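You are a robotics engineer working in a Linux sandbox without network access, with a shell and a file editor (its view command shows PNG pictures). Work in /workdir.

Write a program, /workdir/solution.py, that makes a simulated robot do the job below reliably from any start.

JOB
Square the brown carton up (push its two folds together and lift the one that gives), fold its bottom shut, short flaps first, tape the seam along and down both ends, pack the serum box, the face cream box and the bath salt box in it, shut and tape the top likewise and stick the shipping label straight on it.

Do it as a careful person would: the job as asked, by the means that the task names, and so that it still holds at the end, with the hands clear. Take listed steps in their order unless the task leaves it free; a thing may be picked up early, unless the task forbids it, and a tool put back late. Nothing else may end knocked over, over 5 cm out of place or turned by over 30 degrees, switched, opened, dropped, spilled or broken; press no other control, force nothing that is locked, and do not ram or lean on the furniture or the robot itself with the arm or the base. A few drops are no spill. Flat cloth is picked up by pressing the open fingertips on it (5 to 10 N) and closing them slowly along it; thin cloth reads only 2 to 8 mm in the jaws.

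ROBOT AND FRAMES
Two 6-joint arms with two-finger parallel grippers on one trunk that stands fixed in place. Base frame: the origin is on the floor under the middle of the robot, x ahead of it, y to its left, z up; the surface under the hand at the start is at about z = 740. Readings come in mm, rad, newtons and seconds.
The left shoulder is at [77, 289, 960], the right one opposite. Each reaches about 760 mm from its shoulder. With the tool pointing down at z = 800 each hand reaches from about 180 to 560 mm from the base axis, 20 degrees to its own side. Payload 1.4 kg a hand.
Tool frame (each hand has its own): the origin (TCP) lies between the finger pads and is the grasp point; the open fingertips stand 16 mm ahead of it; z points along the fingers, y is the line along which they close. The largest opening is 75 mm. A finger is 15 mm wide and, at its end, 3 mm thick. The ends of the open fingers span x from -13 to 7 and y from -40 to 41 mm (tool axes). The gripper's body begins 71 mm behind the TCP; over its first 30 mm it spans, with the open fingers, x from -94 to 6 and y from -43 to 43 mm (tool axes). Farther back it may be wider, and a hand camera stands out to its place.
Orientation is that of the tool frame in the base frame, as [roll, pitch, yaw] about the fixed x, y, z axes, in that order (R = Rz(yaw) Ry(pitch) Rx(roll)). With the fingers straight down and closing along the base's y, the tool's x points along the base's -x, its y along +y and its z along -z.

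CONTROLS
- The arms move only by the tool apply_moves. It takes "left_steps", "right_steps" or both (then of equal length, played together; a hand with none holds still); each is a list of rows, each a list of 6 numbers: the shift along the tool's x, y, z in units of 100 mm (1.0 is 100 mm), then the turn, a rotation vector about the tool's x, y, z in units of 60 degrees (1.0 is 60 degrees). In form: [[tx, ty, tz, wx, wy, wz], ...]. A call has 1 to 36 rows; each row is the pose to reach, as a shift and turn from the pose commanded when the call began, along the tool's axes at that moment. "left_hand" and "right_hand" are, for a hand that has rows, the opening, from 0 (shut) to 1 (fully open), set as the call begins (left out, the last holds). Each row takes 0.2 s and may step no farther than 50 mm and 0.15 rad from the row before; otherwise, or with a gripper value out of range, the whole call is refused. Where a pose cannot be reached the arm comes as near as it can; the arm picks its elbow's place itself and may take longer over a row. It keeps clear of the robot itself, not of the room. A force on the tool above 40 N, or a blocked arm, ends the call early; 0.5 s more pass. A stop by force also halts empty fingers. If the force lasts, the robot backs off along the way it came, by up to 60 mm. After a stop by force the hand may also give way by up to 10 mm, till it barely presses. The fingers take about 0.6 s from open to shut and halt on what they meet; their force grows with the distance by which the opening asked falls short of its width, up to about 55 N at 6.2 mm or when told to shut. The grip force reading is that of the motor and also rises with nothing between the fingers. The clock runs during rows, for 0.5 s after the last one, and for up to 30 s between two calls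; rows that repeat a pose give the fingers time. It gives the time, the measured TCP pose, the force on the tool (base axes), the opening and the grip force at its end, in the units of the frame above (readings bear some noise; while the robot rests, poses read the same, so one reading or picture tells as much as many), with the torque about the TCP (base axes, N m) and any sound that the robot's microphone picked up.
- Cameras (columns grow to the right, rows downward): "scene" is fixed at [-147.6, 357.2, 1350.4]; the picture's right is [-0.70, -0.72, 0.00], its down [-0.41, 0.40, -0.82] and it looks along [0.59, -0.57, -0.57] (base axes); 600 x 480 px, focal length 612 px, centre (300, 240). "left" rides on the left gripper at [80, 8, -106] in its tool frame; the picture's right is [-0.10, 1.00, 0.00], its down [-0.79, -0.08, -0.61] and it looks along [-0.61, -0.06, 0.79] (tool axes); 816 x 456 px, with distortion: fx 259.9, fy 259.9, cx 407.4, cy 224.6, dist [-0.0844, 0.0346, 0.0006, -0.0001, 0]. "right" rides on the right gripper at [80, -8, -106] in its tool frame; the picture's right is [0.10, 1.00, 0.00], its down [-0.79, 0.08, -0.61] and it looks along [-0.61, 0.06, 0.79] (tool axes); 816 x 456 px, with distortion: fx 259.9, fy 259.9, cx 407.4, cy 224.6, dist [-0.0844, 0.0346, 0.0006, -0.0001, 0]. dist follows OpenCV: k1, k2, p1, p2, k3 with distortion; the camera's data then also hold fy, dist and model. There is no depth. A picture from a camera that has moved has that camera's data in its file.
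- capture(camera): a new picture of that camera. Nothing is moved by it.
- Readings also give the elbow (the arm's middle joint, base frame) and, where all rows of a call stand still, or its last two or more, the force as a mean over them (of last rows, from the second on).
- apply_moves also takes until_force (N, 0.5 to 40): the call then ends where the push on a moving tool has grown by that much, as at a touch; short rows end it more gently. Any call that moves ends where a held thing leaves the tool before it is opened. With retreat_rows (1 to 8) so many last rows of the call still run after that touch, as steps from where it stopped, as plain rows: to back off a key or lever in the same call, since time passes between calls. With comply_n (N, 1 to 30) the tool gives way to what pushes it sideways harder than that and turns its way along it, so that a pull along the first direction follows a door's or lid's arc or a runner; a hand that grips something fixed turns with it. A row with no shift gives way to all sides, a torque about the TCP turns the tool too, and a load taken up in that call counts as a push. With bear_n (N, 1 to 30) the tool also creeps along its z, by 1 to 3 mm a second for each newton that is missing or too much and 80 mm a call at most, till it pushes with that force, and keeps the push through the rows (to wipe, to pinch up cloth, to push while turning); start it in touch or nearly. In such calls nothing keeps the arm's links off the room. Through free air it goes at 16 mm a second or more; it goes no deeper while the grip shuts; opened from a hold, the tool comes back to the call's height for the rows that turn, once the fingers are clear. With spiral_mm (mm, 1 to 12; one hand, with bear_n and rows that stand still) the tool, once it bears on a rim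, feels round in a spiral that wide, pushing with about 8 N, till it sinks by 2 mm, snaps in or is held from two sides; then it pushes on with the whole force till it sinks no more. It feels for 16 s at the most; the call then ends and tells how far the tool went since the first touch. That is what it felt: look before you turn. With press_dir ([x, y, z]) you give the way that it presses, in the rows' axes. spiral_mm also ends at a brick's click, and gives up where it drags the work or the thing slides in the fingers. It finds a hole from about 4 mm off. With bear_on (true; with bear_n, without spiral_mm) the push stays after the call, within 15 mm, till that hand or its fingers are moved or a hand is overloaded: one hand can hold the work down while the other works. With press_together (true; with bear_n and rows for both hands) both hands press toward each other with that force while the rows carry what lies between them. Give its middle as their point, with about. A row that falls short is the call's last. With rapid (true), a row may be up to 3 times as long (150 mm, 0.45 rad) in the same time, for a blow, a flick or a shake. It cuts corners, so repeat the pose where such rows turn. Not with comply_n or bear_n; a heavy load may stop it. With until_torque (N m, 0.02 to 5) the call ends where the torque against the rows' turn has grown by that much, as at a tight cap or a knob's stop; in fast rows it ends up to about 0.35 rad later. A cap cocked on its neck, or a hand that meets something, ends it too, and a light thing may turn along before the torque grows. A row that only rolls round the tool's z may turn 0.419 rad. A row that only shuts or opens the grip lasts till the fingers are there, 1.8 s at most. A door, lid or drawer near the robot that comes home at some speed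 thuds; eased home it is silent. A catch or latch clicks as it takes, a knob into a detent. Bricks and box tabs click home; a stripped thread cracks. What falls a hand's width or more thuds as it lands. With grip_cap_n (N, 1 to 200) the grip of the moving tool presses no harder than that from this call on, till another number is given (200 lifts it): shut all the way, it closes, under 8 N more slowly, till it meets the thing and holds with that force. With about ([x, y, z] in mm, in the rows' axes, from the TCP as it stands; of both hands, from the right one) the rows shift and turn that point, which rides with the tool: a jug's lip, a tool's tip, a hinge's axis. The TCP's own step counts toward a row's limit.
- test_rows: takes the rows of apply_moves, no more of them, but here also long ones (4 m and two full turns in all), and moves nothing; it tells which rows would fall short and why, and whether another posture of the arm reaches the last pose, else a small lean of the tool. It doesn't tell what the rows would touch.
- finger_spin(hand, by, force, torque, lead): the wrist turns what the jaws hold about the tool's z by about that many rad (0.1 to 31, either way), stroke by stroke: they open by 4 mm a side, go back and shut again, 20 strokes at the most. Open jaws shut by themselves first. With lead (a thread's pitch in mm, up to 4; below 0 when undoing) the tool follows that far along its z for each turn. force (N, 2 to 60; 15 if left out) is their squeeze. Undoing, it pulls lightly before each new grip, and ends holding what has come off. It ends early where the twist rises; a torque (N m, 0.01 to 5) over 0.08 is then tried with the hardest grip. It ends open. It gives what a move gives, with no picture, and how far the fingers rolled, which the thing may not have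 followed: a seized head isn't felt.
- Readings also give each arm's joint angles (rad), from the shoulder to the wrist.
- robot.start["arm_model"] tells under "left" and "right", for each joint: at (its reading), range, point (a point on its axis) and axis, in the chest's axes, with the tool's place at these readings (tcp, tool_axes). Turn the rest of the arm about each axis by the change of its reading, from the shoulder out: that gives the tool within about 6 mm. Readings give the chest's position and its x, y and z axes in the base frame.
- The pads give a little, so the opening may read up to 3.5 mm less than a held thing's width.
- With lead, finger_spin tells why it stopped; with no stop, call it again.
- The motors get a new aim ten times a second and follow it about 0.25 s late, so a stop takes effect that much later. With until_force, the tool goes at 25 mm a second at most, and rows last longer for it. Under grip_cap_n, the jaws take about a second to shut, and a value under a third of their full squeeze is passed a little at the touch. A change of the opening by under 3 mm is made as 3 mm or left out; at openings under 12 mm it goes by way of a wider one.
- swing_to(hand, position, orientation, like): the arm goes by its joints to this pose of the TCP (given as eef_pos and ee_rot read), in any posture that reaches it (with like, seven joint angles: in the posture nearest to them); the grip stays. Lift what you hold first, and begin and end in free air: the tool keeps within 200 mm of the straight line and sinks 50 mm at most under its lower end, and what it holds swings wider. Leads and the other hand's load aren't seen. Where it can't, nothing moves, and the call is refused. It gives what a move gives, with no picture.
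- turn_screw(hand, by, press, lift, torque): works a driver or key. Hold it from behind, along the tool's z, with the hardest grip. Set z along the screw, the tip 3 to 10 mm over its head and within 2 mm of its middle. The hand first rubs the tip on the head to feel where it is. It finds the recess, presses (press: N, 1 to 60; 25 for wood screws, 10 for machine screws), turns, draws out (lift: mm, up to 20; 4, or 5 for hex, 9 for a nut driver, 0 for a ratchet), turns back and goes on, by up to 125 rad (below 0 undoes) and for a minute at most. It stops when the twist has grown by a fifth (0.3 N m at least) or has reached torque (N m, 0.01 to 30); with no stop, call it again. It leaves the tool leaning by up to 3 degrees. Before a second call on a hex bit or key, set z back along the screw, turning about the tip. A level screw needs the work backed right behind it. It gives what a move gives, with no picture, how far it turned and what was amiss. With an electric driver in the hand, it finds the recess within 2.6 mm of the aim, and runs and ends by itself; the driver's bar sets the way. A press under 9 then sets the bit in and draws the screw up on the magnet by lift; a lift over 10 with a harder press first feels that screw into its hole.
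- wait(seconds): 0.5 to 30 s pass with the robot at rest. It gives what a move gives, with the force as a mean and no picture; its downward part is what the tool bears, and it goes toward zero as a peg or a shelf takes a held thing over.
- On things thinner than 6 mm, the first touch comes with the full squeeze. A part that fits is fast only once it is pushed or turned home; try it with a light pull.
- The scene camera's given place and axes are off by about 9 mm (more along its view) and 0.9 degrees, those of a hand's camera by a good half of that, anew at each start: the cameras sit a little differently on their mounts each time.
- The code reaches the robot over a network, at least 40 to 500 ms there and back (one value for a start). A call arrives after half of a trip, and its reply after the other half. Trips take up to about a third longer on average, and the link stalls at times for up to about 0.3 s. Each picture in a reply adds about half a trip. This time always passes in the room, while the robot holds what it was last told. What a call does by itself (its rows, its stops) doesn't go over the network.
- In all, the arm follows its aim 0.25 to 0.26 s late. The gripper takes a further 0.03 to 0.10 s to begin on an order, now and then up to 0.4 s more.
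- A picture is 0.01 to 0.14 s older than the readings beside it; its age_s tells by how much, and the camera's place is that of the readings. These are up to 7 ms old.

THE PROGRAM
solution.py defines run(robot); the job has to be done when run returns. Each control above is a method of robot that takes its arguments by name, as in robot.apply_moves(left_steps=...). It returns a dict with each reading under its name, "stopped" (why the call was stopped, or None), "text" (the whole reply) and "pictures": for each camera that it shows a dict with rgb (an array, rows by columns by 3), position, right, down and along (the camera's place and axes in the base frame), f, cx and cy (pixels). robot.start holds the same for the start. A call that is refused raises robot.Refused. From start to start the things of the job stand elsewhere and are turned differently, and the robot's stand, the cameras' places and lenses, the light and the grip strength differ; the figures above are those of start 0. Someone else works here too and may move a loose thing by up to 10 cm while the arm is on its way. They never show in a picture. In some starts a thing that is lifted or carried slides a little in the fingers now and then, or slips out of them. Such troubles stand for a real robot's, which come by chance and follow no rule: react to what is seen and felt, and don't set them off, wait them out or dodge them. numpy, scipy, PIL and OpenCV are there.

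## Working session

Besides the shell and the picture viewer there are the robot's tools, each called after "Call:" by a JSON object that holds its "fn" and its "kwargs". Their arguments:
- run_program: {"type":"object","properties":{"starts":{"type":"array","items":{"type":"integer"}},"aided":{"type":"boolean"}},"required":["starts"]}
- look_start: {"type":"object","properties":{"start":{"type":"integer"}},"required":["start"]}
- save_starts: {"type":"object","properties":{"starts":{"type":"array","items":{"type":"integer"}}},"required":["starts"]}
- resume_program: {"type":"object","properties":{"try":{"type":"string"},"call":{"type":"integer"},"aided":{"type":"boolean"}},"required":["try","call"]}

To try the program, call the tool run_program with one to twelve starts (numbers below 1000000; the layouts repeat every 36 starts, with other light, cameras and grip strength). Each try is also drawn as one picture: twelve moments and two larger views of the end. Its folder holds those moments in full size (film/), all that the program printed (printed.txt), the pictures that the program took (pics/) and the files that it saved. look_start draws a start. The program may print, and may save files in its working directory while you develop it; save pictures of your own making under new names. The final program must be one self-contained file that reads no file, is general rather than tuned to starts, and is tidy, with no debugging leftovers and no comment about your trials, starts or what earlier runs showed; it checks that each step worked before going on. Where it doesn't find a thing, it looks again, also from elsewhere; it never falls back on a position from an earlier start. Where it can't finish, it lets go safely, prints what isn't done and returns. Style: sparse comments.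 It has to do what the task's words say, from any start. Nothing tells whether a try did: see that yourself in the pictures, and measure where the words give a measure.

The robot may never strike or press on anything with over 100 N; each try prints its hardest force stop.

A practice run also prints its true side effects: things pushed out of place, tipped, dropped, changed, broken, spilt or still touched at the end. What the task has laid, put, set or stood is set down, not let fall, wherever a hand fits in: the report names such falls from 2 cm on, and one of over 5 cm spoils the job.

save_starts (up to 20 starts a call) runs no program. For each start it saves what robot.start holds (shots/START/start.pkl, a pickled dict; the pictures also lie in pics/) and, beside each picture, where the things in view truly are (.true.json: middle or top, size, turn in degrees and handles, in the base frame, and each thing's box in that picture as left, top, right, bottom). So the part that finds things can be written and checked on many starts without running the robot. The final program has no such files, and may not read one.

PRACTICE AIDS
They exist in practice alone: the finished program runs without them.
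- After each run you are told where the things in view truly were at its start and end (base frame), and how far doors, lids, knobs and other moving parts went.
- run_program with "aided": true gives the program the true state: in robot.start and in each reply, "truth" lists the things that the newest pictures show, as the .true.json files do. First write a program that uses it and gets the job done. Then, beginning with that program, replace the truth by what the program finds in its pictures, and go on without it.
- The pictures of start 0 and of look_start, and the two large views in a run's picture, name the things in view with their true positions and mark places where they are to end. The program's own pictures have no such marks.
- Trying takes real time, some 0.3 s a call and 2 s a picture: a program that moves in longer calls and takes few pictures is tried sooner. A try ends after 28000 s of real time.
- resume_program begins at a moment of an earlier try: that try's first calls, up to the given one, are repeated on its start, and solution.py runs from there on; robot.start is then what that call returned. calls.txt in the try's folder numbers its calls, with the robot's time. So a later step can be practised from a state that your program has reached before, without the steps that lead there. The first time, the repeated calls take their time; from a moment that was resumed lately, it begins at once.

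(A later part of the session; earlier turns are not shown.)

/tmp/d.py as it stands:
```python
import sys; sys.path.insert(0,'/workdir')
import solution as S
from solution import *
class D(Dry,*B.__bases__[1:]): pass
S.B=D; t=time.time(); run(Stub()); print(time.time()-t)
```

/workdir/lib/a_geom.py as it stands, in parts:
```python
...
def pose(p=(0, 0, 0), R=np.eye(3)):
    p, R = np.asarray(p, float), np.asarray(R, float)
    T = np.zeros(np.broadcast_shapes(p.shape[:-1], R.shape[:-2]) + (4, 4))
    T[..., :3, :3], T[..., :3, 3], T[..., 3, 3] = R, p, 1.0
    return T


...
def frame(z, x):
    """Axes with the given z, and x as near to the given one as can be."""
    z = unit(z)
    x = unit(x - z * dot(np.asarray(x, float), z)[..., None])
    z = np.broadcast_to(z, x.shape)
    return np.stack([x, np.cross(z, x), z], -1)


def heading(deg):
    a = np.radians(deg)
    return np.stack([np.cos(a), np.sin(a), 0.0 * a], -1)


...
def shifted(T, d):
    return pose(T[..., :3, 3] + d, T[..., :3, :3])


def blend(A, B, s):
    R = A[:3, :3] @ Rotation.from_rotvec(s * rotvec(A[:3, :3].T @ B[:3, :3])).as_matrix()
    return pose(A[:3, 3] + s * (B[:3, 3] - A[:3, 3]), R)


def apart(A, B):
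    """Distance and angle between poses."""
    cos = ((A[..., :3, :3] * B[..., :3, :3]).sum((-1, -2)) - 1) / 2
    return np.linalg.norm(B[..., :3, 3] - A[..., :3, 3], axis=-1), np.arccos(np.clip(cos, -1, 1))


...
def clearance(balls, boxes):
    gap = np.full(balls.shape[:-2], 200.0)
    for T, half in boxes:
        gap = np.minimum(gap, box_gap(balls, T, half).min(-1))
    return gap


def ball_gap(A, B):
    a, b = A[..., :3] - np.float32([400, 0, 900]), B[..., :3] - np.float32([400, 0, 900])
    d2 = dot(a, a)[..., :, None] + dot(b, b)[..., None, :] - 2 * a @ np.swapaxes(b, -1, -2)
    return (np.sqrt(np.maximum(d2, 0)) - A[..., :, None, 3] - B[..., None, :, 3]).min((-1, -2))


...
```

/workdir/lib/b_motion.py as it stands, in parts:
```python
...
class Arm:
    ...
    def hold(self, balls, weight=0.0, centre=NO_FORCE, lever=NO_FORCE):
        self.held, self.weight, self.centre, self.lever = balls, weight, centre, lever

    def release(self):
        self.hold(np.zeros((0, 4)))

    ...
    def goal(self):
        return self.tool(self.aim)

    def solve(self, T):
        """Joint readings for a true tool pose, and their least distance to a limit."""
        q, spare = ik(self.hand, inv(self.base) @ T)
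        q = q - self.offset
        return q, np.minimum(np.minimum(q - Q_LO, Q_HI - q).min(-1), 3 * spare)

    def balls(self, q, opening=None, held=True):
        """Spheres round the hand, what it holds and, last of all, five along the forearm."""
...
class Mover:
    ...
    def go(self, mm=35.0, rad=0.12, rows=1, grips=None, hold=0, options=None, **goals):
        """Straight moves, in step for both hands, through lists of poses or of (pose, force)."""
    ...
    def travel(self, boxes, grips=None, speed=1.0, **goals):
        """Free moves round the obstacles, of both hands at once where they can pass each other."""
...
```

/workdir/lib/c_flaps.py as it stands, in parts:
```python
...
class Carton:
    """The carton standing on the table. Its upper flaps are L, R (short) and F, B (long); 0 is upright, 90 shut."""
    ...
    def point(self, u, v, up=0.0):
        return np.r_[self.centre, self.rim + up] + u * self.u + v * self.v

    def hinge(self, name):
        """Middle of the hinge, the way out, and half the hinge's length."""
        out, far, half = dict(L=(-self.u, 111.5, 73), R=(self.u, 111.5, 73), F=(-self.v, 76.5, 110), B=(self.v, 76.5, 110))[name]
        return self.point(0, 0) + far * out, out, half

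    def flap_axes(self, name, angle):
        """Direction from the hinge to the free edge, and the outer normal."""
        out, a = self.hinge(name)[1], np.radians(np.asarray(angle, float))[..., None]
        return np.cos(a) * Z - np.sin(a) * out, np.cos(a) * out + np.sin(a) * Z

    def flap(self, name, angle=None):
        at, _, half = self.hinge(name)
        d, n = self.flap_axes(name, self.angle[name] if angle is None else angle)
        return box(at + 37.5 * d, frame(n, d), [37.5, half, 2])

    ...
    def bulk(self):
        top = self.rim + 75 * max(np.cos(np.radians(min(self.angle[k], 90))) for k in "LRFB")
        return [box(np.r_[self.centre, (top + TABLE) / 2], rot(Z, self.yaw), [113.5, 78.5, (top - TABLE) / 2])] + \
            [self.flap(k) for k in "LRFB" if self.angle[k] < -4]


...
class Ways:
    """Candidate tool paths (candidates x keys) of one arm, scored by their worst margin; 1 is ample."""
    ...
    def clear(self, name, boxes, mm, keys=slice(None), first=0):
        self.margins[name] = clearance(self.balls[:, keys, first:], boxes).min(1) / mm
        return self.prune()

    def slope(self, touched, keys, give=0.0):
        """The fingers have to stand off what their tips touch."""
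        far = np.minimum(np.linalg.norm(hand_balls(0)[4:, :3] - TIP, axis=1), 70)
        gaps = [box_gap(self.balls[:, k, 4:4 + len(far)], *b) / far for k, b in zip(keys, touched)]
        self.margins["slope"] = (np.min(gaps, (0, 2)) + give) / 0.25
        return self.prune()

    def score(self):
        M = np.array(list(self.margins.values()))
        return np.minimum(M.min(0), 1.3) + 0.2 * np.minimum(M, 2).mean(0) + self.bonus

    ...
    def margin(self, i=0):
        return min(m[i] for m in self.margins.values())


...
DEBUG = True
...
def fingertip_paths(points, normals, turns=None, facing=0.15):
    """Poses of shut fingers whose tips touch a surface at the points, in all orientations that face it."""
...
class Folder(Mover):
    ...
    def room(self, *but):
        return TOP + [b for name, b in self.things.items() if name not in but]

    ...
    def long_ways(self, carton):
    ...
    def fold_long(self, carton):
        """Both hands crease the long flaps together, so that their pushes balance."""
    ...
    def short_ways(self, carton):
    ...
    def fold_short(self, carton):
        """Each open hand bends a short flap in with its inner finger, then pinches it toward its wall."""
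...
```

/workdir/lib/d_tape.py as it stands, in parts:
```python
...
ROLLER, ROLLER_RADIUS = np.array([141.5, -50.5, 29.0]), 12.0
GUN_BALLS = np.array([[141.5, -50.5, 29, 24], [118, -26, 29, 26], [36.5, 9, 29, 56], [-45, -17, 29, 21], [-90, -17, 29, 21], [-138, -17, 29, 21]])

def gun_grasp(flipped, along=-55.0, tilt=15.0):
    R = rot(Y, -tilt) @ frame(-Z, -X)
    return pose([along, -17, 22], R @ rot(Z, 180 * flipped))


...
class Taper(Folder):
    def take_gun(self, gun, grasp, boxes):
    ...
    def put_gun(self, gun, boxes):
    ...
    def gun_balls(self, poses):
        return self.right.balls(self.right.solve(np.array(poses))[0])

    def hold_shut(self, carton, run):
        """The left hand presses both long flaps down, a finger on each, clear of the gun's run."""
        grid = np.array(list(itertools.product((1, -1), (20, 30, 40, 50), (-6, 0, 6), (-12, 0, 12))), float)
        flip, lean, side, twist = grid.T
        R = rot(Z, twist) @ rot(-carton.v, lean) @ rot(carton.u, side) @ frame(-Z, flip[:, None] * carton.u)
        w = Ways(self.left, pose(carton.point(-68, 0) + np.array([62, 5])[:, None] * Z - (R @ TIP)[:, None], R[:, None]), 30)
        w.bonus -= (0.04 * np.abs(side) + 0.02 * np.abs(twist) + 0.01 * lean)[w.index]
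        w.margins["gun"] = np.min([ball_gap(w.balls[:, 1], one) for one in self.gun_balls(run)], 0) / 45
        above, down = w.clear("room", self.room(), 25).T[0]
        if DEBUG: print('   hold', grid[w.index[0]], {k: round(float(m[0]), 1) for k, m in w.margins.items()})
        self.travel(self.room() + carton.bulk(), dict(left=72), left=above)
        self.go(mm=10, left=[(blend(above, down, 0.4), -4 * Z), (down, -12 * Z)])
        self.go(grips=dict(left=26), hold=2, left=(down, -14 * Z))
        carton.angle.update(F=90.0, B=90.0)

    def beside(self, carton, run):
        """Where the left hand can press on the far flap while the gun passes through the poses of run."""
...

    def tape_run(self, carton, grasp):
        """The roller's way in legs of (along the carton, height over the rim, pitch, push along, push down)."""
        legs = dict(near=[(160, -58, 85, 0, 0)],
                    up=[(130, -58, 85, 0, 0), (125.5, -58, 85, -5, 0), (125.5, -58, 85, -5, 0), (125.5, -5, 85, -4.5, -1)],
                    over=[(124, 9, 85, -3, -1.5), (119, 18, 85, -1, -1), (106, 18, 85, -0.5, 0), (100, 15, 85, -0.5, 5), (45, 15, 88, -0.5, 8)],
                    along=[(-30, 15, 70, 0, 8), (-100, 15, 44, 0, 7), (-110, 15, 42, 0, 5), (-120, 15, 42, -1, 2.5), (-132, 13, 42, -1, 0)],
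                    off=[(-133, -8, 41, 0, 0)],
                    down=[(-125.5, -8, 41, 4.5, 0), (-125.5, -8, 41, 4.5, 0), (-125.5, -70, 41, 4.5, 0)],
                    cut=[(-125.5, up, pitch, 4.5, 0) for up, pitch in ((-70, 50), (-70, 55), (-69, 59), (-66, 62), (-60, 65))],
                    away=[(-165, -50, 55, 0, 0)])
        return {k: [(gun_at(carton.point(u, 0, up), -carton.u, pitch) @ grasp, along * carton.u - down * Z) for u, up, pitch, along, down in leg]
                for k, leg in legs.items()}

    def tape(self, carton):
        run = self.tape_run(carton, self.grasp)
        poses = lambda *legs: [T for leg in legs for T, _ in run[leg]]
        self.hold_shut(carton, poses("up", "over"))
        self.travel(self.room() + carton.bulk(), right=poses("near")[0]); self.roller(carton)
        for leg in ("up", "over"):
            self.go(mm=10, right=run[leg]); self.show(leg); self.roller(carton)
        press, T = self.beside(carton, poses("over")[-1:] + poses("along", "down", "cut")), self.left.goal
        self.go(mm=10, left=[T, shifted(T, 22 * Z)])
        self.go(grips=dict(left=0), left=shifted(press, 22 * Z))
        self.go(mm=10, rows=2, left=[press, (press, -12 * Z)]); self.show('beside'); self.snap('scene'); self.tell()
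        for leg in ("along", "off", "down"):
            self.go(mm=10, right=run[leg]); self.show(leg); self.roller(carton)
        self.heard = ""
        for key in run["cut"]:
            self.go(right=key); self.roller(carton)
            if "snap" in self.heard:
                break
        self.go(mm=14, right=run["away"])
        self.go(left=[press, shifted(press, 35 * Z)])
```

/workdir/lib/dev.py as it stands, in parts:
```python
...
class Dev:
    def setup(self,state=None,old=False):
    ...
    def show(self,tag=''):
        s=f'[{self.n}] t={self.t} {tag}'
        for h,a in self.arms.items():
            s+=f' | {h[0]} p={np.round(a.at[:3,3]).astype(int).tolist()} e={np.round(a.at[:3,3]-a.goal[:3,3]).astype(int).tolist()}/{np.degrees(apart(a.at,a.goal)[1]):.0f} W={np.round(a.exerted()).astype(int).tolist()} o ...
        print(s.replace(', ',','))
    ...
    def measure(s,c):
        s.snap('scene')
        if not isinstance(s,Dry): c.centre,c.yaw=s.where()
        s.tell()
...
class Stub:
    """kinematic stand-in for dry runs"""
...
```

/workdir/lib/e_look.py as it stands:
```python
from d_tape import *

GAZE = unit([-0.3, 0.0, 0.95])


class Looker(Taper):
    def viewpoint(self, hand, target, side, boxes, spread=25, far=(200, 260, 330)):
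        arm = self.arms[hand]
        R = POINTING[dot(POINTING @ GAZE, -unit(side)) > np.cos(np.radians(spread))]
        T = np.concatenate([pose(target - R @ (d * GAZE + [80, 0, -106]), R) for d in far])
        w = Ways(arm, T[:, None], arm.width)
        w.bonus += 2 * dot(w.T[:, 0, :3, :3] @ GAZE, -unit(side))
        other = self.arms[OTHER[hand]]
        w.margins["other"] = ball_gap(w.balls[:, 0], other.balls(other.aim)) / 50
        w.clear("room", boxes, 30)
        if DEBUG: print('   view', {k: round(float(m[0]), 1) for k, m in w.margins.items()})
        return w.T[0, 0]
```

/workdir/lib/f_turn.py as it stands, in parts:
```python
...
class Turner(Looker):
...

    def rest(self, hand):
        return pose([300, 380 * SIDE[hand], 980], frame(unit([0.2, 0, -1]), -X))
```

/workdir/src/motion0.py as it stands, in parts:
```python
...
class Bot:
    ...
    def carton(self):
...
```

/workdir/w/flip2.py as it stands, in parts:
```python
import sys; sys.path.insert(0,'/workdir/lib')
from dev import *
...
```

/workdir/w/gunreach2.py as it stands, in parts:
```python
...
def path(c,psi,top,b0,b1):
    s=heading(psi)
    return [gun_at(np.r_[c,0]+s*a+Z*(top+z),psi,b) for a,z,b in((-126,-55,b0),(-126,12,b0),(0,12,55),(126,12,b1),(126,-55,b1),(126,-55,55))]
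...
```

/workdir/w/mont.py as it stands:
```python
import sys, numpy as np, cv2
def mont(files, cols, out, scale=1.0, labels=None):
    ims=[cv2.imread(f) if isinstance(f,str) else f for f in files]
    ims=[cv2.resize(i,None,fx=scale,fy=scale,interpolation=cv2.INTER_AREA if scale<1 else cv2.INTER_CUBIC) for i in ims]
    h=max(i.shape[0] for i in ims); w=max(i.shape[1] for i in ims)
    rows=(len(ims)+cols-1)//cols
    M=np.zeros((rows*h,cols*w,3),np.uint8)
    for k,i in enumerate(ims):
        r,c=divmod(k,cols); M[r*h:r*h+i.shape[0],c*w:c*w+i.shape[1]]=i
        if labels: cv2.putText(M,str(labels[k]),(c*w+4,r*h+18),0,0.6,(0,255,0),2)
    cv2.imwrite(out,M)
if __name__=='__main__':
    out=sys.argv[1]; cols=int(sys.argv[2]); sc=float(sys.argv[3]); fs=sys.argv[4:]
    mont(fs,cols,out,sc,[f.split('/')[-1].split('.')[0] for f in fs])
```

```bash
cd /workdir; python - <<'E'
s=open('lib/d_tape.py').read()
a=s.index('    def hold_shut(self'); b=s.index('    def tape_run(')
s=s[:a]+'''    def hold_ways(self, carton, run):
        grid = np.array(list(itertools.product((1, -1), (20, 30, 40, 50), (-6, 0, 6), (-12, 0, 12))), float)
        flip, lean, side, twist = grid.T
        R = rot(Z, twist) @ rot(-carton.v, lean) @ rot(carton.u, side) @ frame(-Z, flip[:, None] * carton.u)
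        w = Ways(self.left, pose(carton.point(-68, 0) + np.array([62, 5])[:, None] * Z - (R @ TIP)[:, None], R[:, None]), 30)
        w.bonus -= (0.04 * np.abs(side) + 0.02 * np.abs(twist) + 0.01 * lean)[w.index]
        w.margins["gun"] = np.min([ball_gap(w.balls[:, 1], one) for one in self.gun_balls(run)], 0) / 45
        w.grid = grid
        return w.clear("room", self.room(), 25)

    def hold_shut(self, carton, run):
        """The left hand presses both long flaps down, a finger on each, clear of the gun's run."""
        w = self.hold_ways(carton, run)
        above, down = w.T[0]
        if DEBUG: print('   hold', w.grid[w.index[0]], {k: round(float(m[0]), 1) for k, m in w.margins.items()})
        self.travel(self.room() + carton.bulk(), dict(left=72), left=above)
        self.go(mm=10, left=[(blend(above, down, 0.4), -4 * Z), (down, -12 * Z)])
        self.go(grips=dict(left=26), hold=2, left=(down, -14 * Z))
        carton.angle.update(F=90.0, B=90.0)

    def beside_ways(self, carton, run):
        """Where the left hand can press on the far flap while the gun passes through the poses of run."""
        T = np.concatenate([fingertip_paths(carton.point(u, 57, 3)[None], Z[None], facing=0.6) for u in (-75, -45, -15)])
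        w = Ways(self.left, T)
        w.margins["gun"] = np.min([ball_gap(w.balls[:, 0], one) for one in self.gun_balls(run)], 0) / 32
        w.bonus += -0.5 * w.T[:, 0, 2, 2] - 0.3 * apart(w.T[:, 0], self.left.goal)[1]
        w.slope([carton.flap("B", 90)], [0]).clear("room", self.room(), 25)
        if DEBUG: print('   beside', {k: round(float(m[0]), 1) for k, m in w.margins.items()}, (np.c_[carton.u, carton.v, Z].T @ np.c_[w.T[0, 0, :3, 2], w.T[0, 0, :3, 3] - carton.point(0, 0)]).round(2).tolist())
        return w

'''+s[b:]
s=s.replace('self.beside(carton, poses("over")[-1:] + poses("along", "down", "cut")), self.left.goal','self.beside_ways(carton, poses("over")[-1:] + poses("along", "down", "cut")).T[0, 0], self.left.goal')
open('lib/d_tape.py','w').write(s)
E
cat > w/place2.py <<'E'
import sys; sys.path.insert(0,'/workdir/lib')
from dev import *
import c_flaps,d_tape,g_pack
from g_pack import *
c_flaps.DEBUG=d_tape.DEBUG=g_pack.DEBUG=False
class D(Dry,Packer): pass
b=D(Stub()); b.things={}
g=gun_grasp(1); Di=inv(g)
def ev(c):
    b.right.release()
    sw=b.short_ways(c); s=min(w.margin() for w in sw.values())
    c.angle.update(L=91,R=91,F=-5,B=-5)
    lw=min(w.margin() for w in b.long_ways(c).values())
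    b.right.hold(np.c_[put(Di,GUN_BALLS[:,:3]),GUN_BALLS[:,3]]); b.right.width=24
    run=b.tape_run(c,g); P=np.array([T for l in run.values() for T,_ in l]); q,m=b.right.solve(P)
    poses = lambda *legs: [T for leg in legs for T, _ in run[leg]]
    tr=clearance(b.right.balls(q)[:,:-3],TRUNK).min()
    h=b.hold_ways(c,poses('up','over')); b.left.aim=b.left.solve(h.T[0,1])[0]
    be=b.beside_ways(c,poses("over")[-1:] + poses("along", "down", "cut")).margin()
    return s,lw,min(m.min()/.25,tr/25),h.margin(),be
for rim in (847,916):
  for yaw in (-66,-60,-52,-45):
    print('rim',rim,'yaw',yaw,' short/long/gun/hold/beside')
    for x in (400,430,460):
        print('  x',x,'  '.join('%4.1f/%3.1f/%3.1f/%3.1f/%3.1f'%ev(Carton([x,y],yaw,rim)) for y in (-220,-180,-140,-100)))
E
time python w/place2.py
```

```text
rim 847 yaw -66  short/long/gun/hold/beside
  x 400  1.6/1.5/1.3/1.6/-0.1   1.6/1.3/1.3/1.6/-0.1   1.6/1.5/1.3/1.3/-0.1   1.6/1.3/1.3/1.3/-0.2
  x 430  1.6/1.3/1.9/1.9/-0.4   1.6/1.3/1.9/1.6/-0.7   1.6/1.3/1.9/1.6/-0.4   1.6/1.3/1.8/1.3/-0.5
  x 460  1.6/1.1/2.3/1.9/-0.5   1.6/1.4/2.3/1.6/-0.8   1.6/1.3/2.2/1.6/-0.9   1.6/1.3/2.1/1.6/-0.7
rim 847 yaw -60  short/long/gun/hold/beside
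  x 400  1.6/1.5/0.8/1.6/0.4   1.6/1.3/0.8/1.6/0.4   1.6/1.3/0.8/1.3/0.4   1.6/1.3/0.8/1.3/0.4
  x 430  1.6/1.5/1.7/1.9/0.3   1.6/1.4/1.7/1.6/0.2   1.6/1.3/1.7/1.6/0.0   1.6/1.4/1.7/1.3/0.0
  x 460  1.4/1.4/1.9/1.9/0.0   1.5/1.4/2.1/1.6/-0.0   1.5/1.6/2.1/1.6/-0.1   1.5/1.4/2.1/1.6/-0.2
rim 847 yaw -52  short/long/gun/hold/beside
  x 400  1.5/1.8/0.2/1.6/0.8   1.6/1.5/0.2/1.6/0.8   1.6/1.4/0.2/1.3/0.8   1.6/1.5/0.2/1.3/0.8
  x 430  1.4/1.6/1.1/1.9/0.5   1.5/1.6/1.4/1.6/0.7   1.6/1.5/1.4/1.6/0.5   1.6/1.5/1.4/1.3/0.5
  x 460  1.6/1.4/1.3/1.9/0.5   1.1/1.4/1.7/1.6/0.5   1.2/1.5/1.7/1.6/0.5   1.2/1.4/1.7/1.6/0.3
rim 847 yaw -45  short/long/gun/hold/beside
  x 400  1.5/1.6/-0.2/1.6/0.9   1.5/1.3/-0.2/1.6/1.0   1.5/1.5/-0.2/1.3/1.0   1.5/1.5/-0.2/1.3/1.0
  x 430  1.1/1.6/0.3/1.9/0.9   1.3/1.5/1.0/1.6/0.9   1.3/1.3/1.0/1.6/1.0   1.3/1.3/1.0/1.3/0.9
  x 460  1.5/1.4/0.5/1.9/0.6   1.3/1.3/1.3/1.6/0.6   1.5/1.5/1.7/1.6/0.9   1.5/1.3/1.7/1.6/0.6
rim 916 yaw -66  short/long/gun/hold/beside
  x 400  1.5/1.3/1.8/1.9/-0.1   1.1/1.3/1.7/1.6/-0.5   1.2/1.3/1.6/1.6/-0.9   1.2/1.3/1.6/1.6/-0.9
  x 430  1.3/1.1/2.1/1.9/-0.6   1.3/1.4/2.0/1.9/-0.7   1.3/1.3/1.9/1.6/-1.1   1.2/1.3/1.8/1.6/-1.1
  x 460  1.1/1.0/2.5/1.9/-0.5   1.1/1.1/2.3/1.9/-1.0   1.0/1.2/2.2/1.9/-1.1   0.9/1.4/2.1/1.6/-1.1
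rim 916 yaw -60  short/long/gun/hold/beside
  x 400  1.4/1.5/2.0/1.9/0.4   1.4/1.4/1.9/1.6/0.2   1.4/1.3/1.9/1.6/-0.1   1.3/1.4/1.8/1.6/-0.3
  x 430  1.2/1.4/2.4/1.9/0.0   1.2/1.4/2.3/1.9/0.1   1.2/1.5/2.2/1.6/-0.3   1.1/1.5/2.1/1.6/-0.6
  x 460  0.9/1.2/2.6/1.9/0.0   0.9/1.3/2.6/1.9/-0.2   0.9/1.4/2.4/1.6/-0.6   0.8/1.5/2.3/1.6/-0.9
rim 916 yaw -52  short/long/gun/hold/beside
  x 400  1.3/1.6/1.8/1.9/0.8   1.3/1.6/2.0/1.6/0.8   1.3/1.5/2.0/1.6/0.7   1.3/1.5/2.0/1.6/0.3
  x 430  1.1/1.4/1.8/1.9/0.5   1.1/1.4/2.3/1.9/0.5   1.1/1.4/2.5/1.6/0.5   1.0/1.4/2.4/1.6/0.1
  x 460  0.7/1.4/1.9/1.4/0.2   0.7/1.3/2.5/1.9/0.5   0.7/1.4/2.8/1.6/0.4   0.6/1.4/2.7/1.6/-0.2
rim 916 yaw -45  short/long/gun/hold/beside
  x 400  1.1/1.8/1.2/1.9/0.9   1.2/1.5/1.7/1.6/0.9   1.2/1.3/1.8/1.6/1.0   1.1/1.3/1.8/1.6/0.9
  x 430  0.9/1.4/1.2/1.9/0.6   0.9/1.7/1.7/1.9/0.9   0.9/1.5/2.3/1.6/0.9   0.8/1.7/2.4/1.6/0.7
  x 460  0.6/1.4/1.3/1.9/0.5   0.6/1.5/1.8/1.9/0.6   0.5/1.4/2.4/1.6/0.6   0.2/1.6/3.0/1.6/0.6
real	0m31.184s
user	0m30.277s
sys	0m1.083s
```

```bash
cd /workdir; python - <<'E'
s=open('lib/d_tape.py').read()
s=s.replace('''GUN_BALLS = np.array([[141.5, -50.5, 29, 24], [118, -26, 29, 26], [36.5, 9, 29, 56], [-45, -17, 29, 21], [-90, -17, 29, 21], [-138, -17, 29, 21]])''',
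'''GUN_BALLS = np.array([[141.5, -50.5, 29, 24], [118, -26, 29, 26], [-45, -17, 29, 21], [-90, -17, 29, 21], [-138, -17, 29, 21]] +
                     [[*(26 * heading(a) + [36.5, 9, 29]), 32] for a in range(0, 360, 72)])''')
open('lib/d_tape.py','w').write(s)
E
cat > w/place3.py <<'E'
exec(open('/workdir/w/place2.py').read().split('for rim in')[0])
for rim,x,y,yaw in ((847,440,-180,-52),(847,440,-180,-60),(916,430,-180,-52),(916,430,-180,-60)):
    c=Carton([x,y],yaw,rim); print(ev(c))
    run=b.tape_run(c,g); poses = lambda *legs: [T for leg in legs for T, _ in run[leg]]
    P=poses("over")[-1:] + poses("along", "down", "cut")
    d_tape.DEBUG=True; w=b.beside_ways(c,P); d_tape.DEBUG=False
    A=w.balls[0,0]; 
    for B in b.gun_balls(P):
        d=np.linalg.norm(A[:,None,:3]-B[None,:,:3],axis=-1)-A[:,None,3]-B[None,:,3]; i,j=np.unravel_index(d.argmin(),d.shape); print((i,j,int(d.min())),end=' ')
    print(len(A),len(B))
E
python w/place3.py | sed 's/np.int64//g; s/np.float..//g'
```

```text
((1.4158083222464315), (1.8311254183451335), (1.65072998046875), (1.5655417), (1.0629567))
   beside {'reach': 3.1, 'trunk': 8.0, 'gun': 1.1, 'slope': 2.3, 'room': 4.4} [[0.51, -82.26], [-0.54, 65.97], [-0.67, 17.88]]
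((2), (36), 104) ((2), (36), 45) ((0), (36), 34) ((0), (36), 38) ((39), (40), 37) ((39), (40), 35) ((39), (40), 44) ((39), (40), 44) ((8), (42), 47) ((8), (42), 40) ((8), (42), 38) ((4), (41), 36) ((0), (41), 34) ((4), (41), 34) 41 51
((1.635127340044294), (1.5574620564778645), (1.779283447265625), (1.5655426), (0.17182207))
   beside {'reach': 3.8, 'trunk': 8.0, 'gun': 0.2, 'slope': 2.1, 'room': 4.4} [[0.69, -85.27], [-0.29, 62.03], [-0.67, 18.46]]
((2), (36), 105) ((2), (36), 46) ((38), (40), 11) ((38), (40), 7) ((38), (40), 5) ((38), (40), 6) ((22), (41), 17) ((22), (41), 17) ((33), (44), 13) ((22), (43), 21) ((22), (43), 19) ((22), (43), 19) ((22), (43), 19) ((22), (44), 20) 41 51
((1.0912426711665084), (1.5679980701021725), (2.3312823245756036), (1.9088986), (1.0491512))
   beside {'reach': 2.5, 'trunk': 8.0, 'gun': 1.0, 'slope': 2.3, 'room': 7.2} [[0.51, -82.26], [-0.54, 65.97], [-0.67, 17.88]]
((2), (36), 104) ((2), (36), 45) ((0), (36), 34) ((0), (36), 38) ((39), (40), 36) ((39), (40), 33) ((39), (40), 34) ((39), (40), 34) ((8), (42), 47) ((8), (42), 40) ((8), (42), 38) ((4), (41), 36) ((0), (41), 34) ((4), (41), 34) 41 51
((1.2329644922997778), (1.422523934500558), (2.2545680639464525), (1.908899), (0.11907673))
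   beside {'reach': 1.9, 'trunk': 8.0, 'gun': 0.1, 'slope': 2.0, 'room': 7.2} [[0.58, -83.51], [-0.47, 65.12], [-0.67, 16.45]]
((2), (36), 105) ((0), (36), 47) ((39), (40), 30) ((39), (40), 18) ((39), (40), 13) ((40), (15), 8) ((39), (40), 3) ((39), (40), 3) ((39), (40), 23) ((33), (38), 23) ((33), (1), 23) ((33), (1), 27) ((4), (41), 32) ((4), (41), 31) 41 51
```

```bash
cd /workdir; python - <<'E'
s=open('lib/f_turn.py').read()
s=s.replace('''    def rest(self, hand):''','''    def shift_ways(self, hand, carton, goal):
        grid = np.array(list(itertools.product((-30, -15, 0, 15, 30), (1, -1), (-30, 0, 30))), float)
        skew, flip, aside = grid.T
        paths = []
        for name in "FB":
            keys = []
            for c in (carton, goal):
                at, _, _ = c.hinge(name)
                d, n = c.flap_axes(name, carton.angle[name])
                R = rot(n, skew) @ frame(-d, flip[:, None] * c.u)
                T = pose(at + 45 * d + np.outer(aside, c.u), R)
                keys += [T @ pose([0, 0, -62]), T][::1 if c is carton else -1]
            paths.append(np.stack(keys, 1))
        w = Ways(self.arms[hand], np.concatenate(paths), 36)
        w.bonus -= np.tile(0.006 * np.abs(skew) + 0.006 * np.abs(aside), 2)[w.index]
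        return w.clear("flaps", [carton.flap(k) for k in "LR"], 15, [0, 1]).clear("room", self.room(), 25)

    def shift(self, carton, goal):
        """Slides the standing carton to goal by one of its long flaps."""
        w = max((self.shift_ways(h, carton, goal) for h in HANDS), key=lambda w: w.score()[0])
        if DEBUG: print('   shift', w.arm.hand, {k: round(float(m[0]), 1) for k, m in w.margins.items()})
        hand, T = w.arm.hand, w.T[0]
        self.travel(self.room() + carton.bulk(), {hand: 36}, **{hand: T[0], OTHER[hand]: self.rest(OTHER[hand])})
        self.go(mm=18, **{hand: T[1]})
        self.go(grips={hand: 0}, hold=4, options=dict(grip_cap_n=25))
        self.go(mm=10, rad=0.05, hold=1, **{hand: [shifted(T[1], 4 * Z), shifted(T[2], 4 * Z), T[2]]}); self.show('shifted')
        self.go(grips={hand: 36}, hold=2, options=dict(grip_cap_n=200))
        self.go(mm=22, **{hand: T[3]})
        carton.centre, carton.yaw = goal.centre.copy(), goal.yaw

    def rest(self, hand):''')
open('lib/f_turn.py','w').write(s)
E
cat > solution.py <<'E'
import sys; sys.path.insert(0,'/workdir/lib')
from dev import *
from g_pack import *
class B(Dev,Packer): pass
def run(robot):
    b=B(robot).setup('067_start19/state278'); b.edge=195
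    c=Carton((483,-172),-41,847); c.angle.update(F=-7,B=-7)
    b.measure(c)
    b.shift(c,Carton((440,-180),-50,847)); b.measure(c)
    b.fold_short(c); b.measure(c)
    b.fold_long(c); b.measure(c)
    b.travel(b.room()+c.bulk(),left=b.rest('left'))
    b.take_gun(pose([403,-560,740],rot(Z,45)),gun_grasp(1),c.bulk())
    b.tape(c); b.measure(c)
    b.put_gun(pose([403,-560,740],rot(Z,45)),b.room()+c.bulk()); b.measure(c)
E
python /tmp/d.py | cut -c1-230
```

```text
   shift right {'reach': 1.6, 'trunk': 7.1, 'flaps': 1.7, 'room': 5.3}
[282] t=7.8 shifted | l p=[300,380,980] e=[0,0,0]/0 W=[0,0,0] o=74.9 | r p=[377,-233,892] e=[0,0,0]/0 W=[0,0,0] o=65.1
   pair gap 118.0 [{'reach': 1.6, 'trunk': 3.7, 'flaps': 1.6, 'room': 1.9}, {'reach': 1.7, 'trunk': 8.0, 'flaps': 1.6, 'room': 1.9}]
[286] t=18.4 in | l p=[344,-120,815] e=[0,0,0]/0 W=[-2,2,-4] o=74.9 | r p=[481,-286,814] e=[0,0,0]/0 W=[2,-2,-4] o=65.1
[287] t=20.7 pinched | l p=[344,-120,815] e=[0,0,0]/0 W=[0,0,-3] o=74.9 | r p=[481,-286,814] e=[0,0,0]/0 W=[0,0,-3] o=65.1
   pair gap 38.0 [{'reach': 1.9, 'trunk': 7.3, 'slope': 1.9, 'carton': 1.5, 'room': 2.9}, {'reach': 2.9, 'trunk': 4.5, 'slope': 1.4, 'carton': 2.9, 'room': 4.4}]
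[291] t=29.1 13 {'B': (13,5.0),'F': (13,5.0)} | l p=[481,-105,916] e=[0,0,0]/0 W=[-3,-3,0] o=74.9 | r p=[375,-216,923] e=[0,0,0]/0 W=[3,3,0] o=65.1
[292] t=30.4 29 {'B': (29,5.4),'F': (29,5.4)} | l p=[467,-116,912] e=[0,0,0]/0 W=[-4,-3,-2] o=74.9 | r p=[388,-205,918] e=[0,0,0]/0 W=[4,3,-2] o=65.1
[293] t=31.7 45 {'B': (45,5.9),'F': (45,5.9)} | l p=[456,-126,904] e=[0,0,0]/0 W=[-3,-3,-3] o=74.9 | r p=[400,-195,909] e=[0,0,0]/0 W=[3,3,-3] o=65.1
[294] t=33.0 66 {'B': (66,6.3),'F': (66,6.3)} | l p=[442,-133,887] e=[0,0,0]/0 W=[-3,-2,-5] o=74.9 | r p=[413,-188,890] e=[0,0,0]/0 W=[3,2,-5] o=65.1
[295] t=34.3 88 {'B': (88,6.6),'F': (88,6.6)} | l p=[432,-135,865] e=[0,0,0]/0 W=[-1,-1,-6] o=74.9 | r p=[422,-187,867] e=[0,0,0]/0 W=[1,1,-6] o=65.1
   hold [-1. 30.  0.  0.] {'reach': 2.9, 'trunk': 5.9, 'gun': 1.6, 'room': 4.4}
     roller u,v,up 160 0 -58 beta 85
[306] t=65.8 up | l p=[392,-122,866] e=[0,0,0]/0 W=[0,0,-14] o=74.9 | r p=[536,-284,1041] e=[0,0,0]/0 W=[-3,3,1] o=65.1
     roller u,v,up 126 0 -5 beta 85
[307] t=69.3 over | l p=[392,-122,866] e=[0,0,0]/0 W=[0,0,-14] o=74.9 | r p=[491,-230,1060] e=[0,0,0]/0 W=[0,0,-8] o=65.1
     roller u,v,up 45 0 15 beta 88
   beside {'reach': 3.2, 'trunk': 8.0, 'gun': 1.1, 'slope': 2.4, 'room': 3.7} [[0.49, -82.02], [-0.56, 65.94], [-0.67, 18.8]]
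[310] t=75.2 beside | l p=[438,-75,866] e=[0,0,0]/0 W=[0,0,-12] o=74.9 | r p=[491,-230,1060] e=[0,0,0]/0 W=[0,0,-8] o=65.1
[311] t=83.3 along | l p=[438,-75,866] e=[0,0,0]/0 W=[0,0,-12] o=74.9 | r p=[281,20,1016] e=[0,0,0]/0 W=[-1,1,0] o=65.1
     roller u,v,up -132 0 13 beta 42
[312] t=84.8 off | l p=[438,-75,866] e=[0,0,0]/0 W=[0,0,-12] o=74.9 | r p=[279,23,993] e=[0,0,0]/0 W=[0,0,0] o=65.1
     roller u,v,up -133 0 -8 beta 41
[313] t=87.7 down | l p=[438,-75,866] e=[0,0,0]/0 W=[0,0,-12] o=74.9 | r p=[283,17,931] e=[0,0,0]/0 W=[3,-3,0] o=65.1
     roller u,v,up -125 0 -70 beta 41
     roller u,v,up -125 0 -70 beta 50
     roller u,v,up -126 0 -70 beta 55
     roller u,v,up -126 0 -69 beta 59
     roller u,v,up -125 0 -66 beta 62
     roller u,v,up -125 0 -60 beta 65
1.7200813293457031
```

Call:
{"fn": "resume_program", "kwargs": {"try": "067_start19", "call": 278, "aided": true}}

```text
start 19: the program crashed; ended at 610 s after 28 calls; force stops 0; side effects: carton back top is still touched; carton front top is still touched; picture: runs/068_start19/film.png
truly, at the start (base frame, mm): brown carton middle [385.0, -148.0, 742.0], turned -75.0 degrees; serum box middle [257.0, 189.0, 759.0], turned 96.0 degrees; brown carton inside top [342.0, -159.0, 818.0], turned -75.0 degrees; face cream box middle [382.0, 232.0, 760.0], turned -85.0 degrees; bath salt box middle [360.0, 64.0, 756.0], turned 33.0 degrees; shipping label middle [539.0, 130.0, 815.0], turned -88.0 degrees; brown carton left bottom flap middle [294.0, -136.0, 748.0], turned to 0.0 degrees (shut 90.0, open 0.0); brown carton front bottom flap middle [299.0, -171.0, 742.0], turned to 0.0 degrees (shut 90.0, open 0.0); brown carton left wall middle [375.0, -114.0, 748.0], turned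 to 2.0 degrees (shut 90.0, open 0.0); brown carton left top flap middle [457.0, -91.0, 748.0], turned to 0.0 degrees (shut 90.0, open 0.0); brown carton back bottom flap middle [339.0, -316.0, 751.0], turned to 0.0 degrees (shut 90.0, open 0.0); brown carton front top flap middle [470.0, -124.0, 742.0], turned to 0.0 degrees (shut 90.0, open 0.0); brown carton back wall middle [424.0, -292.0, 751.0], turned to 178.0 degrees (shut 90.0, open 0.0); brown carton right bottom flap middle [352.0, -348.0, 744.0], turned to -0.0 degrees (shut 90.0, open 0.0); brown carton back top flap middle [510.0, -269.0, 751.0], turned to 0.0 degrees (shut 90.0, open 0.0); red tape gun middle [435.0, -466.0, 769.0], turned 4.0 degrees
truly, at the end (base frame, mm): brown carton middle [489.0, -157.0, 792.0], turned -44.0 degrees; serum box middle [463.0, -175.0, 766.0], turned -45.0 degrees; face cream box middle [426.0, -223.0, 800.0], turned -135.0 degrees; bath salt box middle [429.0, -222.0, 763.0], turned -44.0 degrees; shipping label middle [539.0, 130.0, 815.0], turned -88.0 degrees; brown carton front top flap middle [487.0, -158.0, 881.0], turned to 2.7 degrees (shut 90.0, open 0.0); brown carton back top flap middle [396.0, -260.0, 878.0], turned to 23.2 degrees (shut 90.0, open 0.0); brown carton left top flap middle [385.0, -160.0, 847.0], turned to 77.6 degrees (shut 90.0, open 0.0); brown carton back wall middle [385.0, -270.0, 792.0], turned to 92.3 degrees (shut 90.0, open 0.0); brown carton right top flap middle [489.0, -266.0, 839.0], turned to 89.9 degrees (shut 90.0, open 0.0); brown carton left wall middle [357.0, -135.0, 792.0], turned to 87.7 degrees (shut 90.0, open 0.0); brown carton right wall middle [517.0, -292.0, 792.0], turned to 87.7 degrees (shut 90.0,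 open 0.0); brown carton right bottom flap middle [489.0, -266.0, 745.0], turned to 89.8 degrees (shut 90.0, open 0.0); label feeder middle [565.0, 131.0, 777.0], turned -88.0 degrees; carton leaflet middle [768.0, -244.0, 873.0], turned -82.0 degrees; red tape gun middle [403.0, -560.0, 769.0], turned 45.0 degrees
truly, parts that move: brown carton left bottom flap turns from 90 (shut) to 0 (open) degrees: 0 at the start, 0 to 89.9 on the way, 89.7 at the end; brown carton front bottom flap turns from 90 (shut) to 0 (open) degrees: 0 at the start, 0 to 90.2 on the way, 90.2 at the end; brown carton left wall turns from 90 (shut) to 0 (open) degrees: 2 at the start, 2 to 87.7 on the way, 87.7 at the end; brown carton left top flap turns from 90 (shut) to 0 (open) degrees: 0 at the start, 0 to 134.5 on the way, 77.6 at the end; brown carton back bottom flap turns from 90 (shut) to 0 (open) degrees: 0 at the start, 0 to 0 on the way, 0 at the end; brown carton front top flap turns from 90 (shut) to 0 (open) degrees: 0 at the start, -21.1 to 2.7 on the way, 2.7 at the end; brown carton back wall turns from 90 (shut) to 0 (open) degrees: 178 at the start, 92.3 to 178 on the way, 92.3 at the end; brown carton right bottom flap turns from 90 (shut) to 0 (open) degrees: -0 at the start, -0 to 90 on the way, 89.8 at the end
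] e=[3,7,-3]/1 W=[-3,-5,-1] o=0.0 | r p=[375,-252,923] e=[2,1,0]/1 W=[3,3,0] o=0.0
[296] t=599.5 23 {'B': (11,9.2),'F': (22,5.5)} | l p=[467,-128,913] e=[9,12,-3]/2 W=[-4,-8,-3] o=0.0 | r p=[381,-247,921] e=[0,-2,0]/1 W=[3,4,-2] o=0.0
[297] t=600.5 27 {'B': (13,11.0),'F': (22,7.7)} | l p=[465,-130,913] e=[10,12,-2]/2 W=[-6,-10,-4] o=0.0 | r p=[381,-247,921] e=[-2,-5,1]/1 W=[4,5,-4] o=0.0
[298] t=601.6 29 {'B': (15,11.0),'F': (22,10.7)} | l p=[463,-131,912] e=[11,14,-1]/2 W=[-7,-12,-6] o=0.0 | r p=[382,-246,920] e=[-4,-6,2]/2 W=[6,7,-6] o=0.0
[299] t=602.6 31 {'B': (16,11.0),'F': (23,11.0)} | l p=[463,-132,911] e=[12,14,-2]/3 W=[-8,-11,-6] o=0.0 | r p=[382,-245,920] e=[-5,-6,2]/1 W=[8,8,-7] o=0.0
[300] t=603.7 32 {'B': (16,11.0),'F': (24,11.0)} | l p=[464,-132,911] e=[13,15,-1]/3 W=[-8,-12,-6] o=0.0 | r p=[383,-245,920] e=[-5,-7,3]/2 W=[8,9,-8] o=0.0
[301] t=604.7 32 {'B': (17,11.0),'F': (24,11.0)} | l p=[463,-133,911] e=[12,14,-1]/3 W=[-8,-11,-6] o=0.0 | r p=[383,-245,919] e=[-5,-7,2]/2 W=[8,9,-7] o=0.0
[302] t=605.7 33 {'B': (17,11.0),'F': (24,11.0)} | l p=[463,-133,911] e=[13,15,-2]/3 W=[-8,-11,-6] o=0.0 | r p=[383,-245,919] e=[-5,-7,3]/2 W=[8,9,-8] o=0.0
[303] t=606.8 33 {'B': (17,11.0),'F': (24,11.0)} | l p=[464,-133,910] e=[14,15,-2]/4 W=[-8,-11,-6] o=0.0 | r p=[383,-244,919] e=[-5,-7,3]/2 W=[8,9,-8] o=0.0
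[304] t=607.9 33 {'B': (17,11.0),'F': (24,11.0)} | l p=[464,-133,910] e=[14,15,-2]/4 W=[-8,-11,-6] o=0.0 | r p=[383,-244,919] e=[-5,-7,3]/2 W=[8,9,-8] o=0.0
[305] t=608.9 33 {'B': (17,11.0),'F': (25,11.0)} | l p=[464,-133,910] e=[14,15,-2]/4 W=[-8,-11,-6] o=0.0 | r p=[384,-244,919] e=[-5,-7,3]/2 W=[8,9,-8] o=0.0
[306] t=609.9 33 {'B': (17,11.0),'F': (25,11.0)} | l p=[464,-133,910] e=[14,15,-2]/4 W=[-8,-11,-6] o=0.0 | r p=[384,-244,919] e=[-4,-7,3]/2 W=[8,9,-8] o=0.0
Traceback (most recent call last):
  File "solution.py", line 11, in run
    b.fold_long(c); b.measure(c)
    ~~~~~~~~~~~^^^
  File "/workdir/lib/c_flaps.py", line 187, in fold_long
    self.bend(carton, paths, LONG_ANGLES, 4.5, lambda a: 16 + max(a - 35, 0) / 2)
    ~~~~~~~~~^^^^^^^^^^^^^^^^^^^^^^^^^^^^^^^^^^^^^^^^^^^^^^^^^^^^^^^^^^^^^^^^^^^^
  File "/workdir/lib/c_flaps.py", line 166, in bend
    raise Failed("the flaps do not bend")
b_motion.Failed: the flaps do not bend
```

```bash
cd /workdir; head -16 runs/068_start19/printed.txt | cut -c1-220; ls runs/068_start19/pics; cat w/last.sh; bash w/last.sh 3 0.7
```

```text
     carton [533, -115, 792] yaw -41 tilt 90 btf=-6 bw=92 ftf=-7 ltf=2 lw=88 rbf=90 rtf=-1 rw=88 
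   shift right {'reach': 1.4, 'trunk': 6.3, 'flaps': 2.9, 'room': 2.6}
[283] t=575.3 shifted | l p=[298,379,980] e=[-2,-1,0]/0 W=[0,0,0] o=74.9 | r p=[387,-229,895] e=[9,4,4]/2 W=[-1,-1,0] o=0.0
     carton [490, -156, 792] yaw -43 tilt 90 btf=-6 bw=92 ftf=-1 lbf=90 ltf=2 lw=88 rbf=90 rtf=-1 rw=88 gun [403, -560, 769] yaw 45 tilt 0 
   pair gap 108.0 [{'reach': 1.7, 'trunk': 3.1, 'flaps': 1.5, 'room': 2.2}, {'reach': 1.4, 'trunk': 8.0, 'flaps': 1.6, 'room': 1.9}]
[288] t=587.0 in | l p=[341,-159,808] e=[1,4,-8]/1 W=[-3,2,-1] o=74.9 | r p=[486,-315,811] e=[-5,-3,-4]/1 W=[2,-1,-2] o=74.9
[289] t=589.2 pinched | l p=[348,-167,813] e=[9,-3,-3]/3 W=[-2,1,-1] o=45.5 | r p=[488,-317,809] e=[-4,-5,-5]/1 W=[0,1,-1] o=18.2
     carton [489, -155, 796] yaw -44 tilt 91 btf=-6 bw=92 fbf=90 ftf=-1 ltf=134 lw=88 rbf=90 rtf=162 rw=88 gun [403, -560, 769] yaw 45 tilt 0 
     carton [489, -155, 792] yaw -44 tilt 90 btf=-6 bw=92 ftf=-1 ltf=76 lw=88 rbf=90 rtf=90 rw=88 gun [403, -560, 769] yaw 45 tilt 0 
   pair gap 38.0 [{'reach': 4.0, 'trunk': 5.8, 'slope': 1.4, 'carton': 1.5, 'room': 4.3}, {'reach': 2.8, 'trunk': 4.3, 'slope': 1.5, 'carton': 3.1, 'room': 4.4}]
[295] t=598.3 13 {'B': (7,6.0),'F': (15,4.2)} | l p=[468,-126,915] e=[3,7,-3]/1 W=[-3,-5,-1] o=0.0 | r p=[375,-252,923] e=[2,1,0]/1 W=[3,3,0] o=0.0
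[296] t=599.5 23 {'B': (11,9.2),'F': (22,5.5)} | l p=[467,-128,913] e=[9,12,-3]/2 W=[-4,-8,-3] o=0.0 | r p=[381,-247,921] e=[0,-2,0]/1 W=[3,4,-2] o=0.0
[297] t=600.5 27 {'B': (13,11.0),'F': (22,7.7)} | l p=[465,-130,913] e=[10,12,-2]/2 W=[-6,-10,-4] o=0.0 | r p=[381,-247,921] e=[-2,-5,1]/1 W=[4,5,-4] o=0.0
[298] t=601.6 29 {'B': (15,11.0),'F': (22,10.7)} | l p=[463,-131,912] e=[11,14,-1]/2 W=[-7,-12,-6] o=0.0 | r p=[382,-246,920] e=[-4,-6,2]/2 W=[6,7,-6] o=0.0
[299] t=602.6 31 {'B': (16,11.0),'F': (23,11.0)} | l p=[463,-132,911] e=[12,14,-2]/3 W=[-8,-11,-6] o=0.0 | r p=[382,-245,920] e=[-5,-6,2]/1 W=[8,8,-7] o=0.0
[300] t=603.7 32 {'B': (16,11.0),'F': (24,11.0)} | l p=[464,-132,911] e=[13,15,-1]/3 W=[-8,-12,-6] o=0.0 | r p=[383,-245,920] e=[-5,-7,3]/2 W=[8,9,-8] o=0.0
354_scene.json
354_scene.png
355_scene.json
355_scene.png
362_scene.json
362_scene.png
366_scene.json
366_scene.png
368_scene.json
368_scene.png
#!/bin/bash
# montage of the newest run's pictures: last.sh cols scale [count] [pattern]
d=$(ls -d /workdir/runs/* | tail -1); echo $d
python3 /workdir/w/mont.py /workdir/w/a.png $1 $2 $(ls $d/pics/*${4}.png | grep -v '/000_' | tail -${3:-12})
/workdir/runs/068_start19
```

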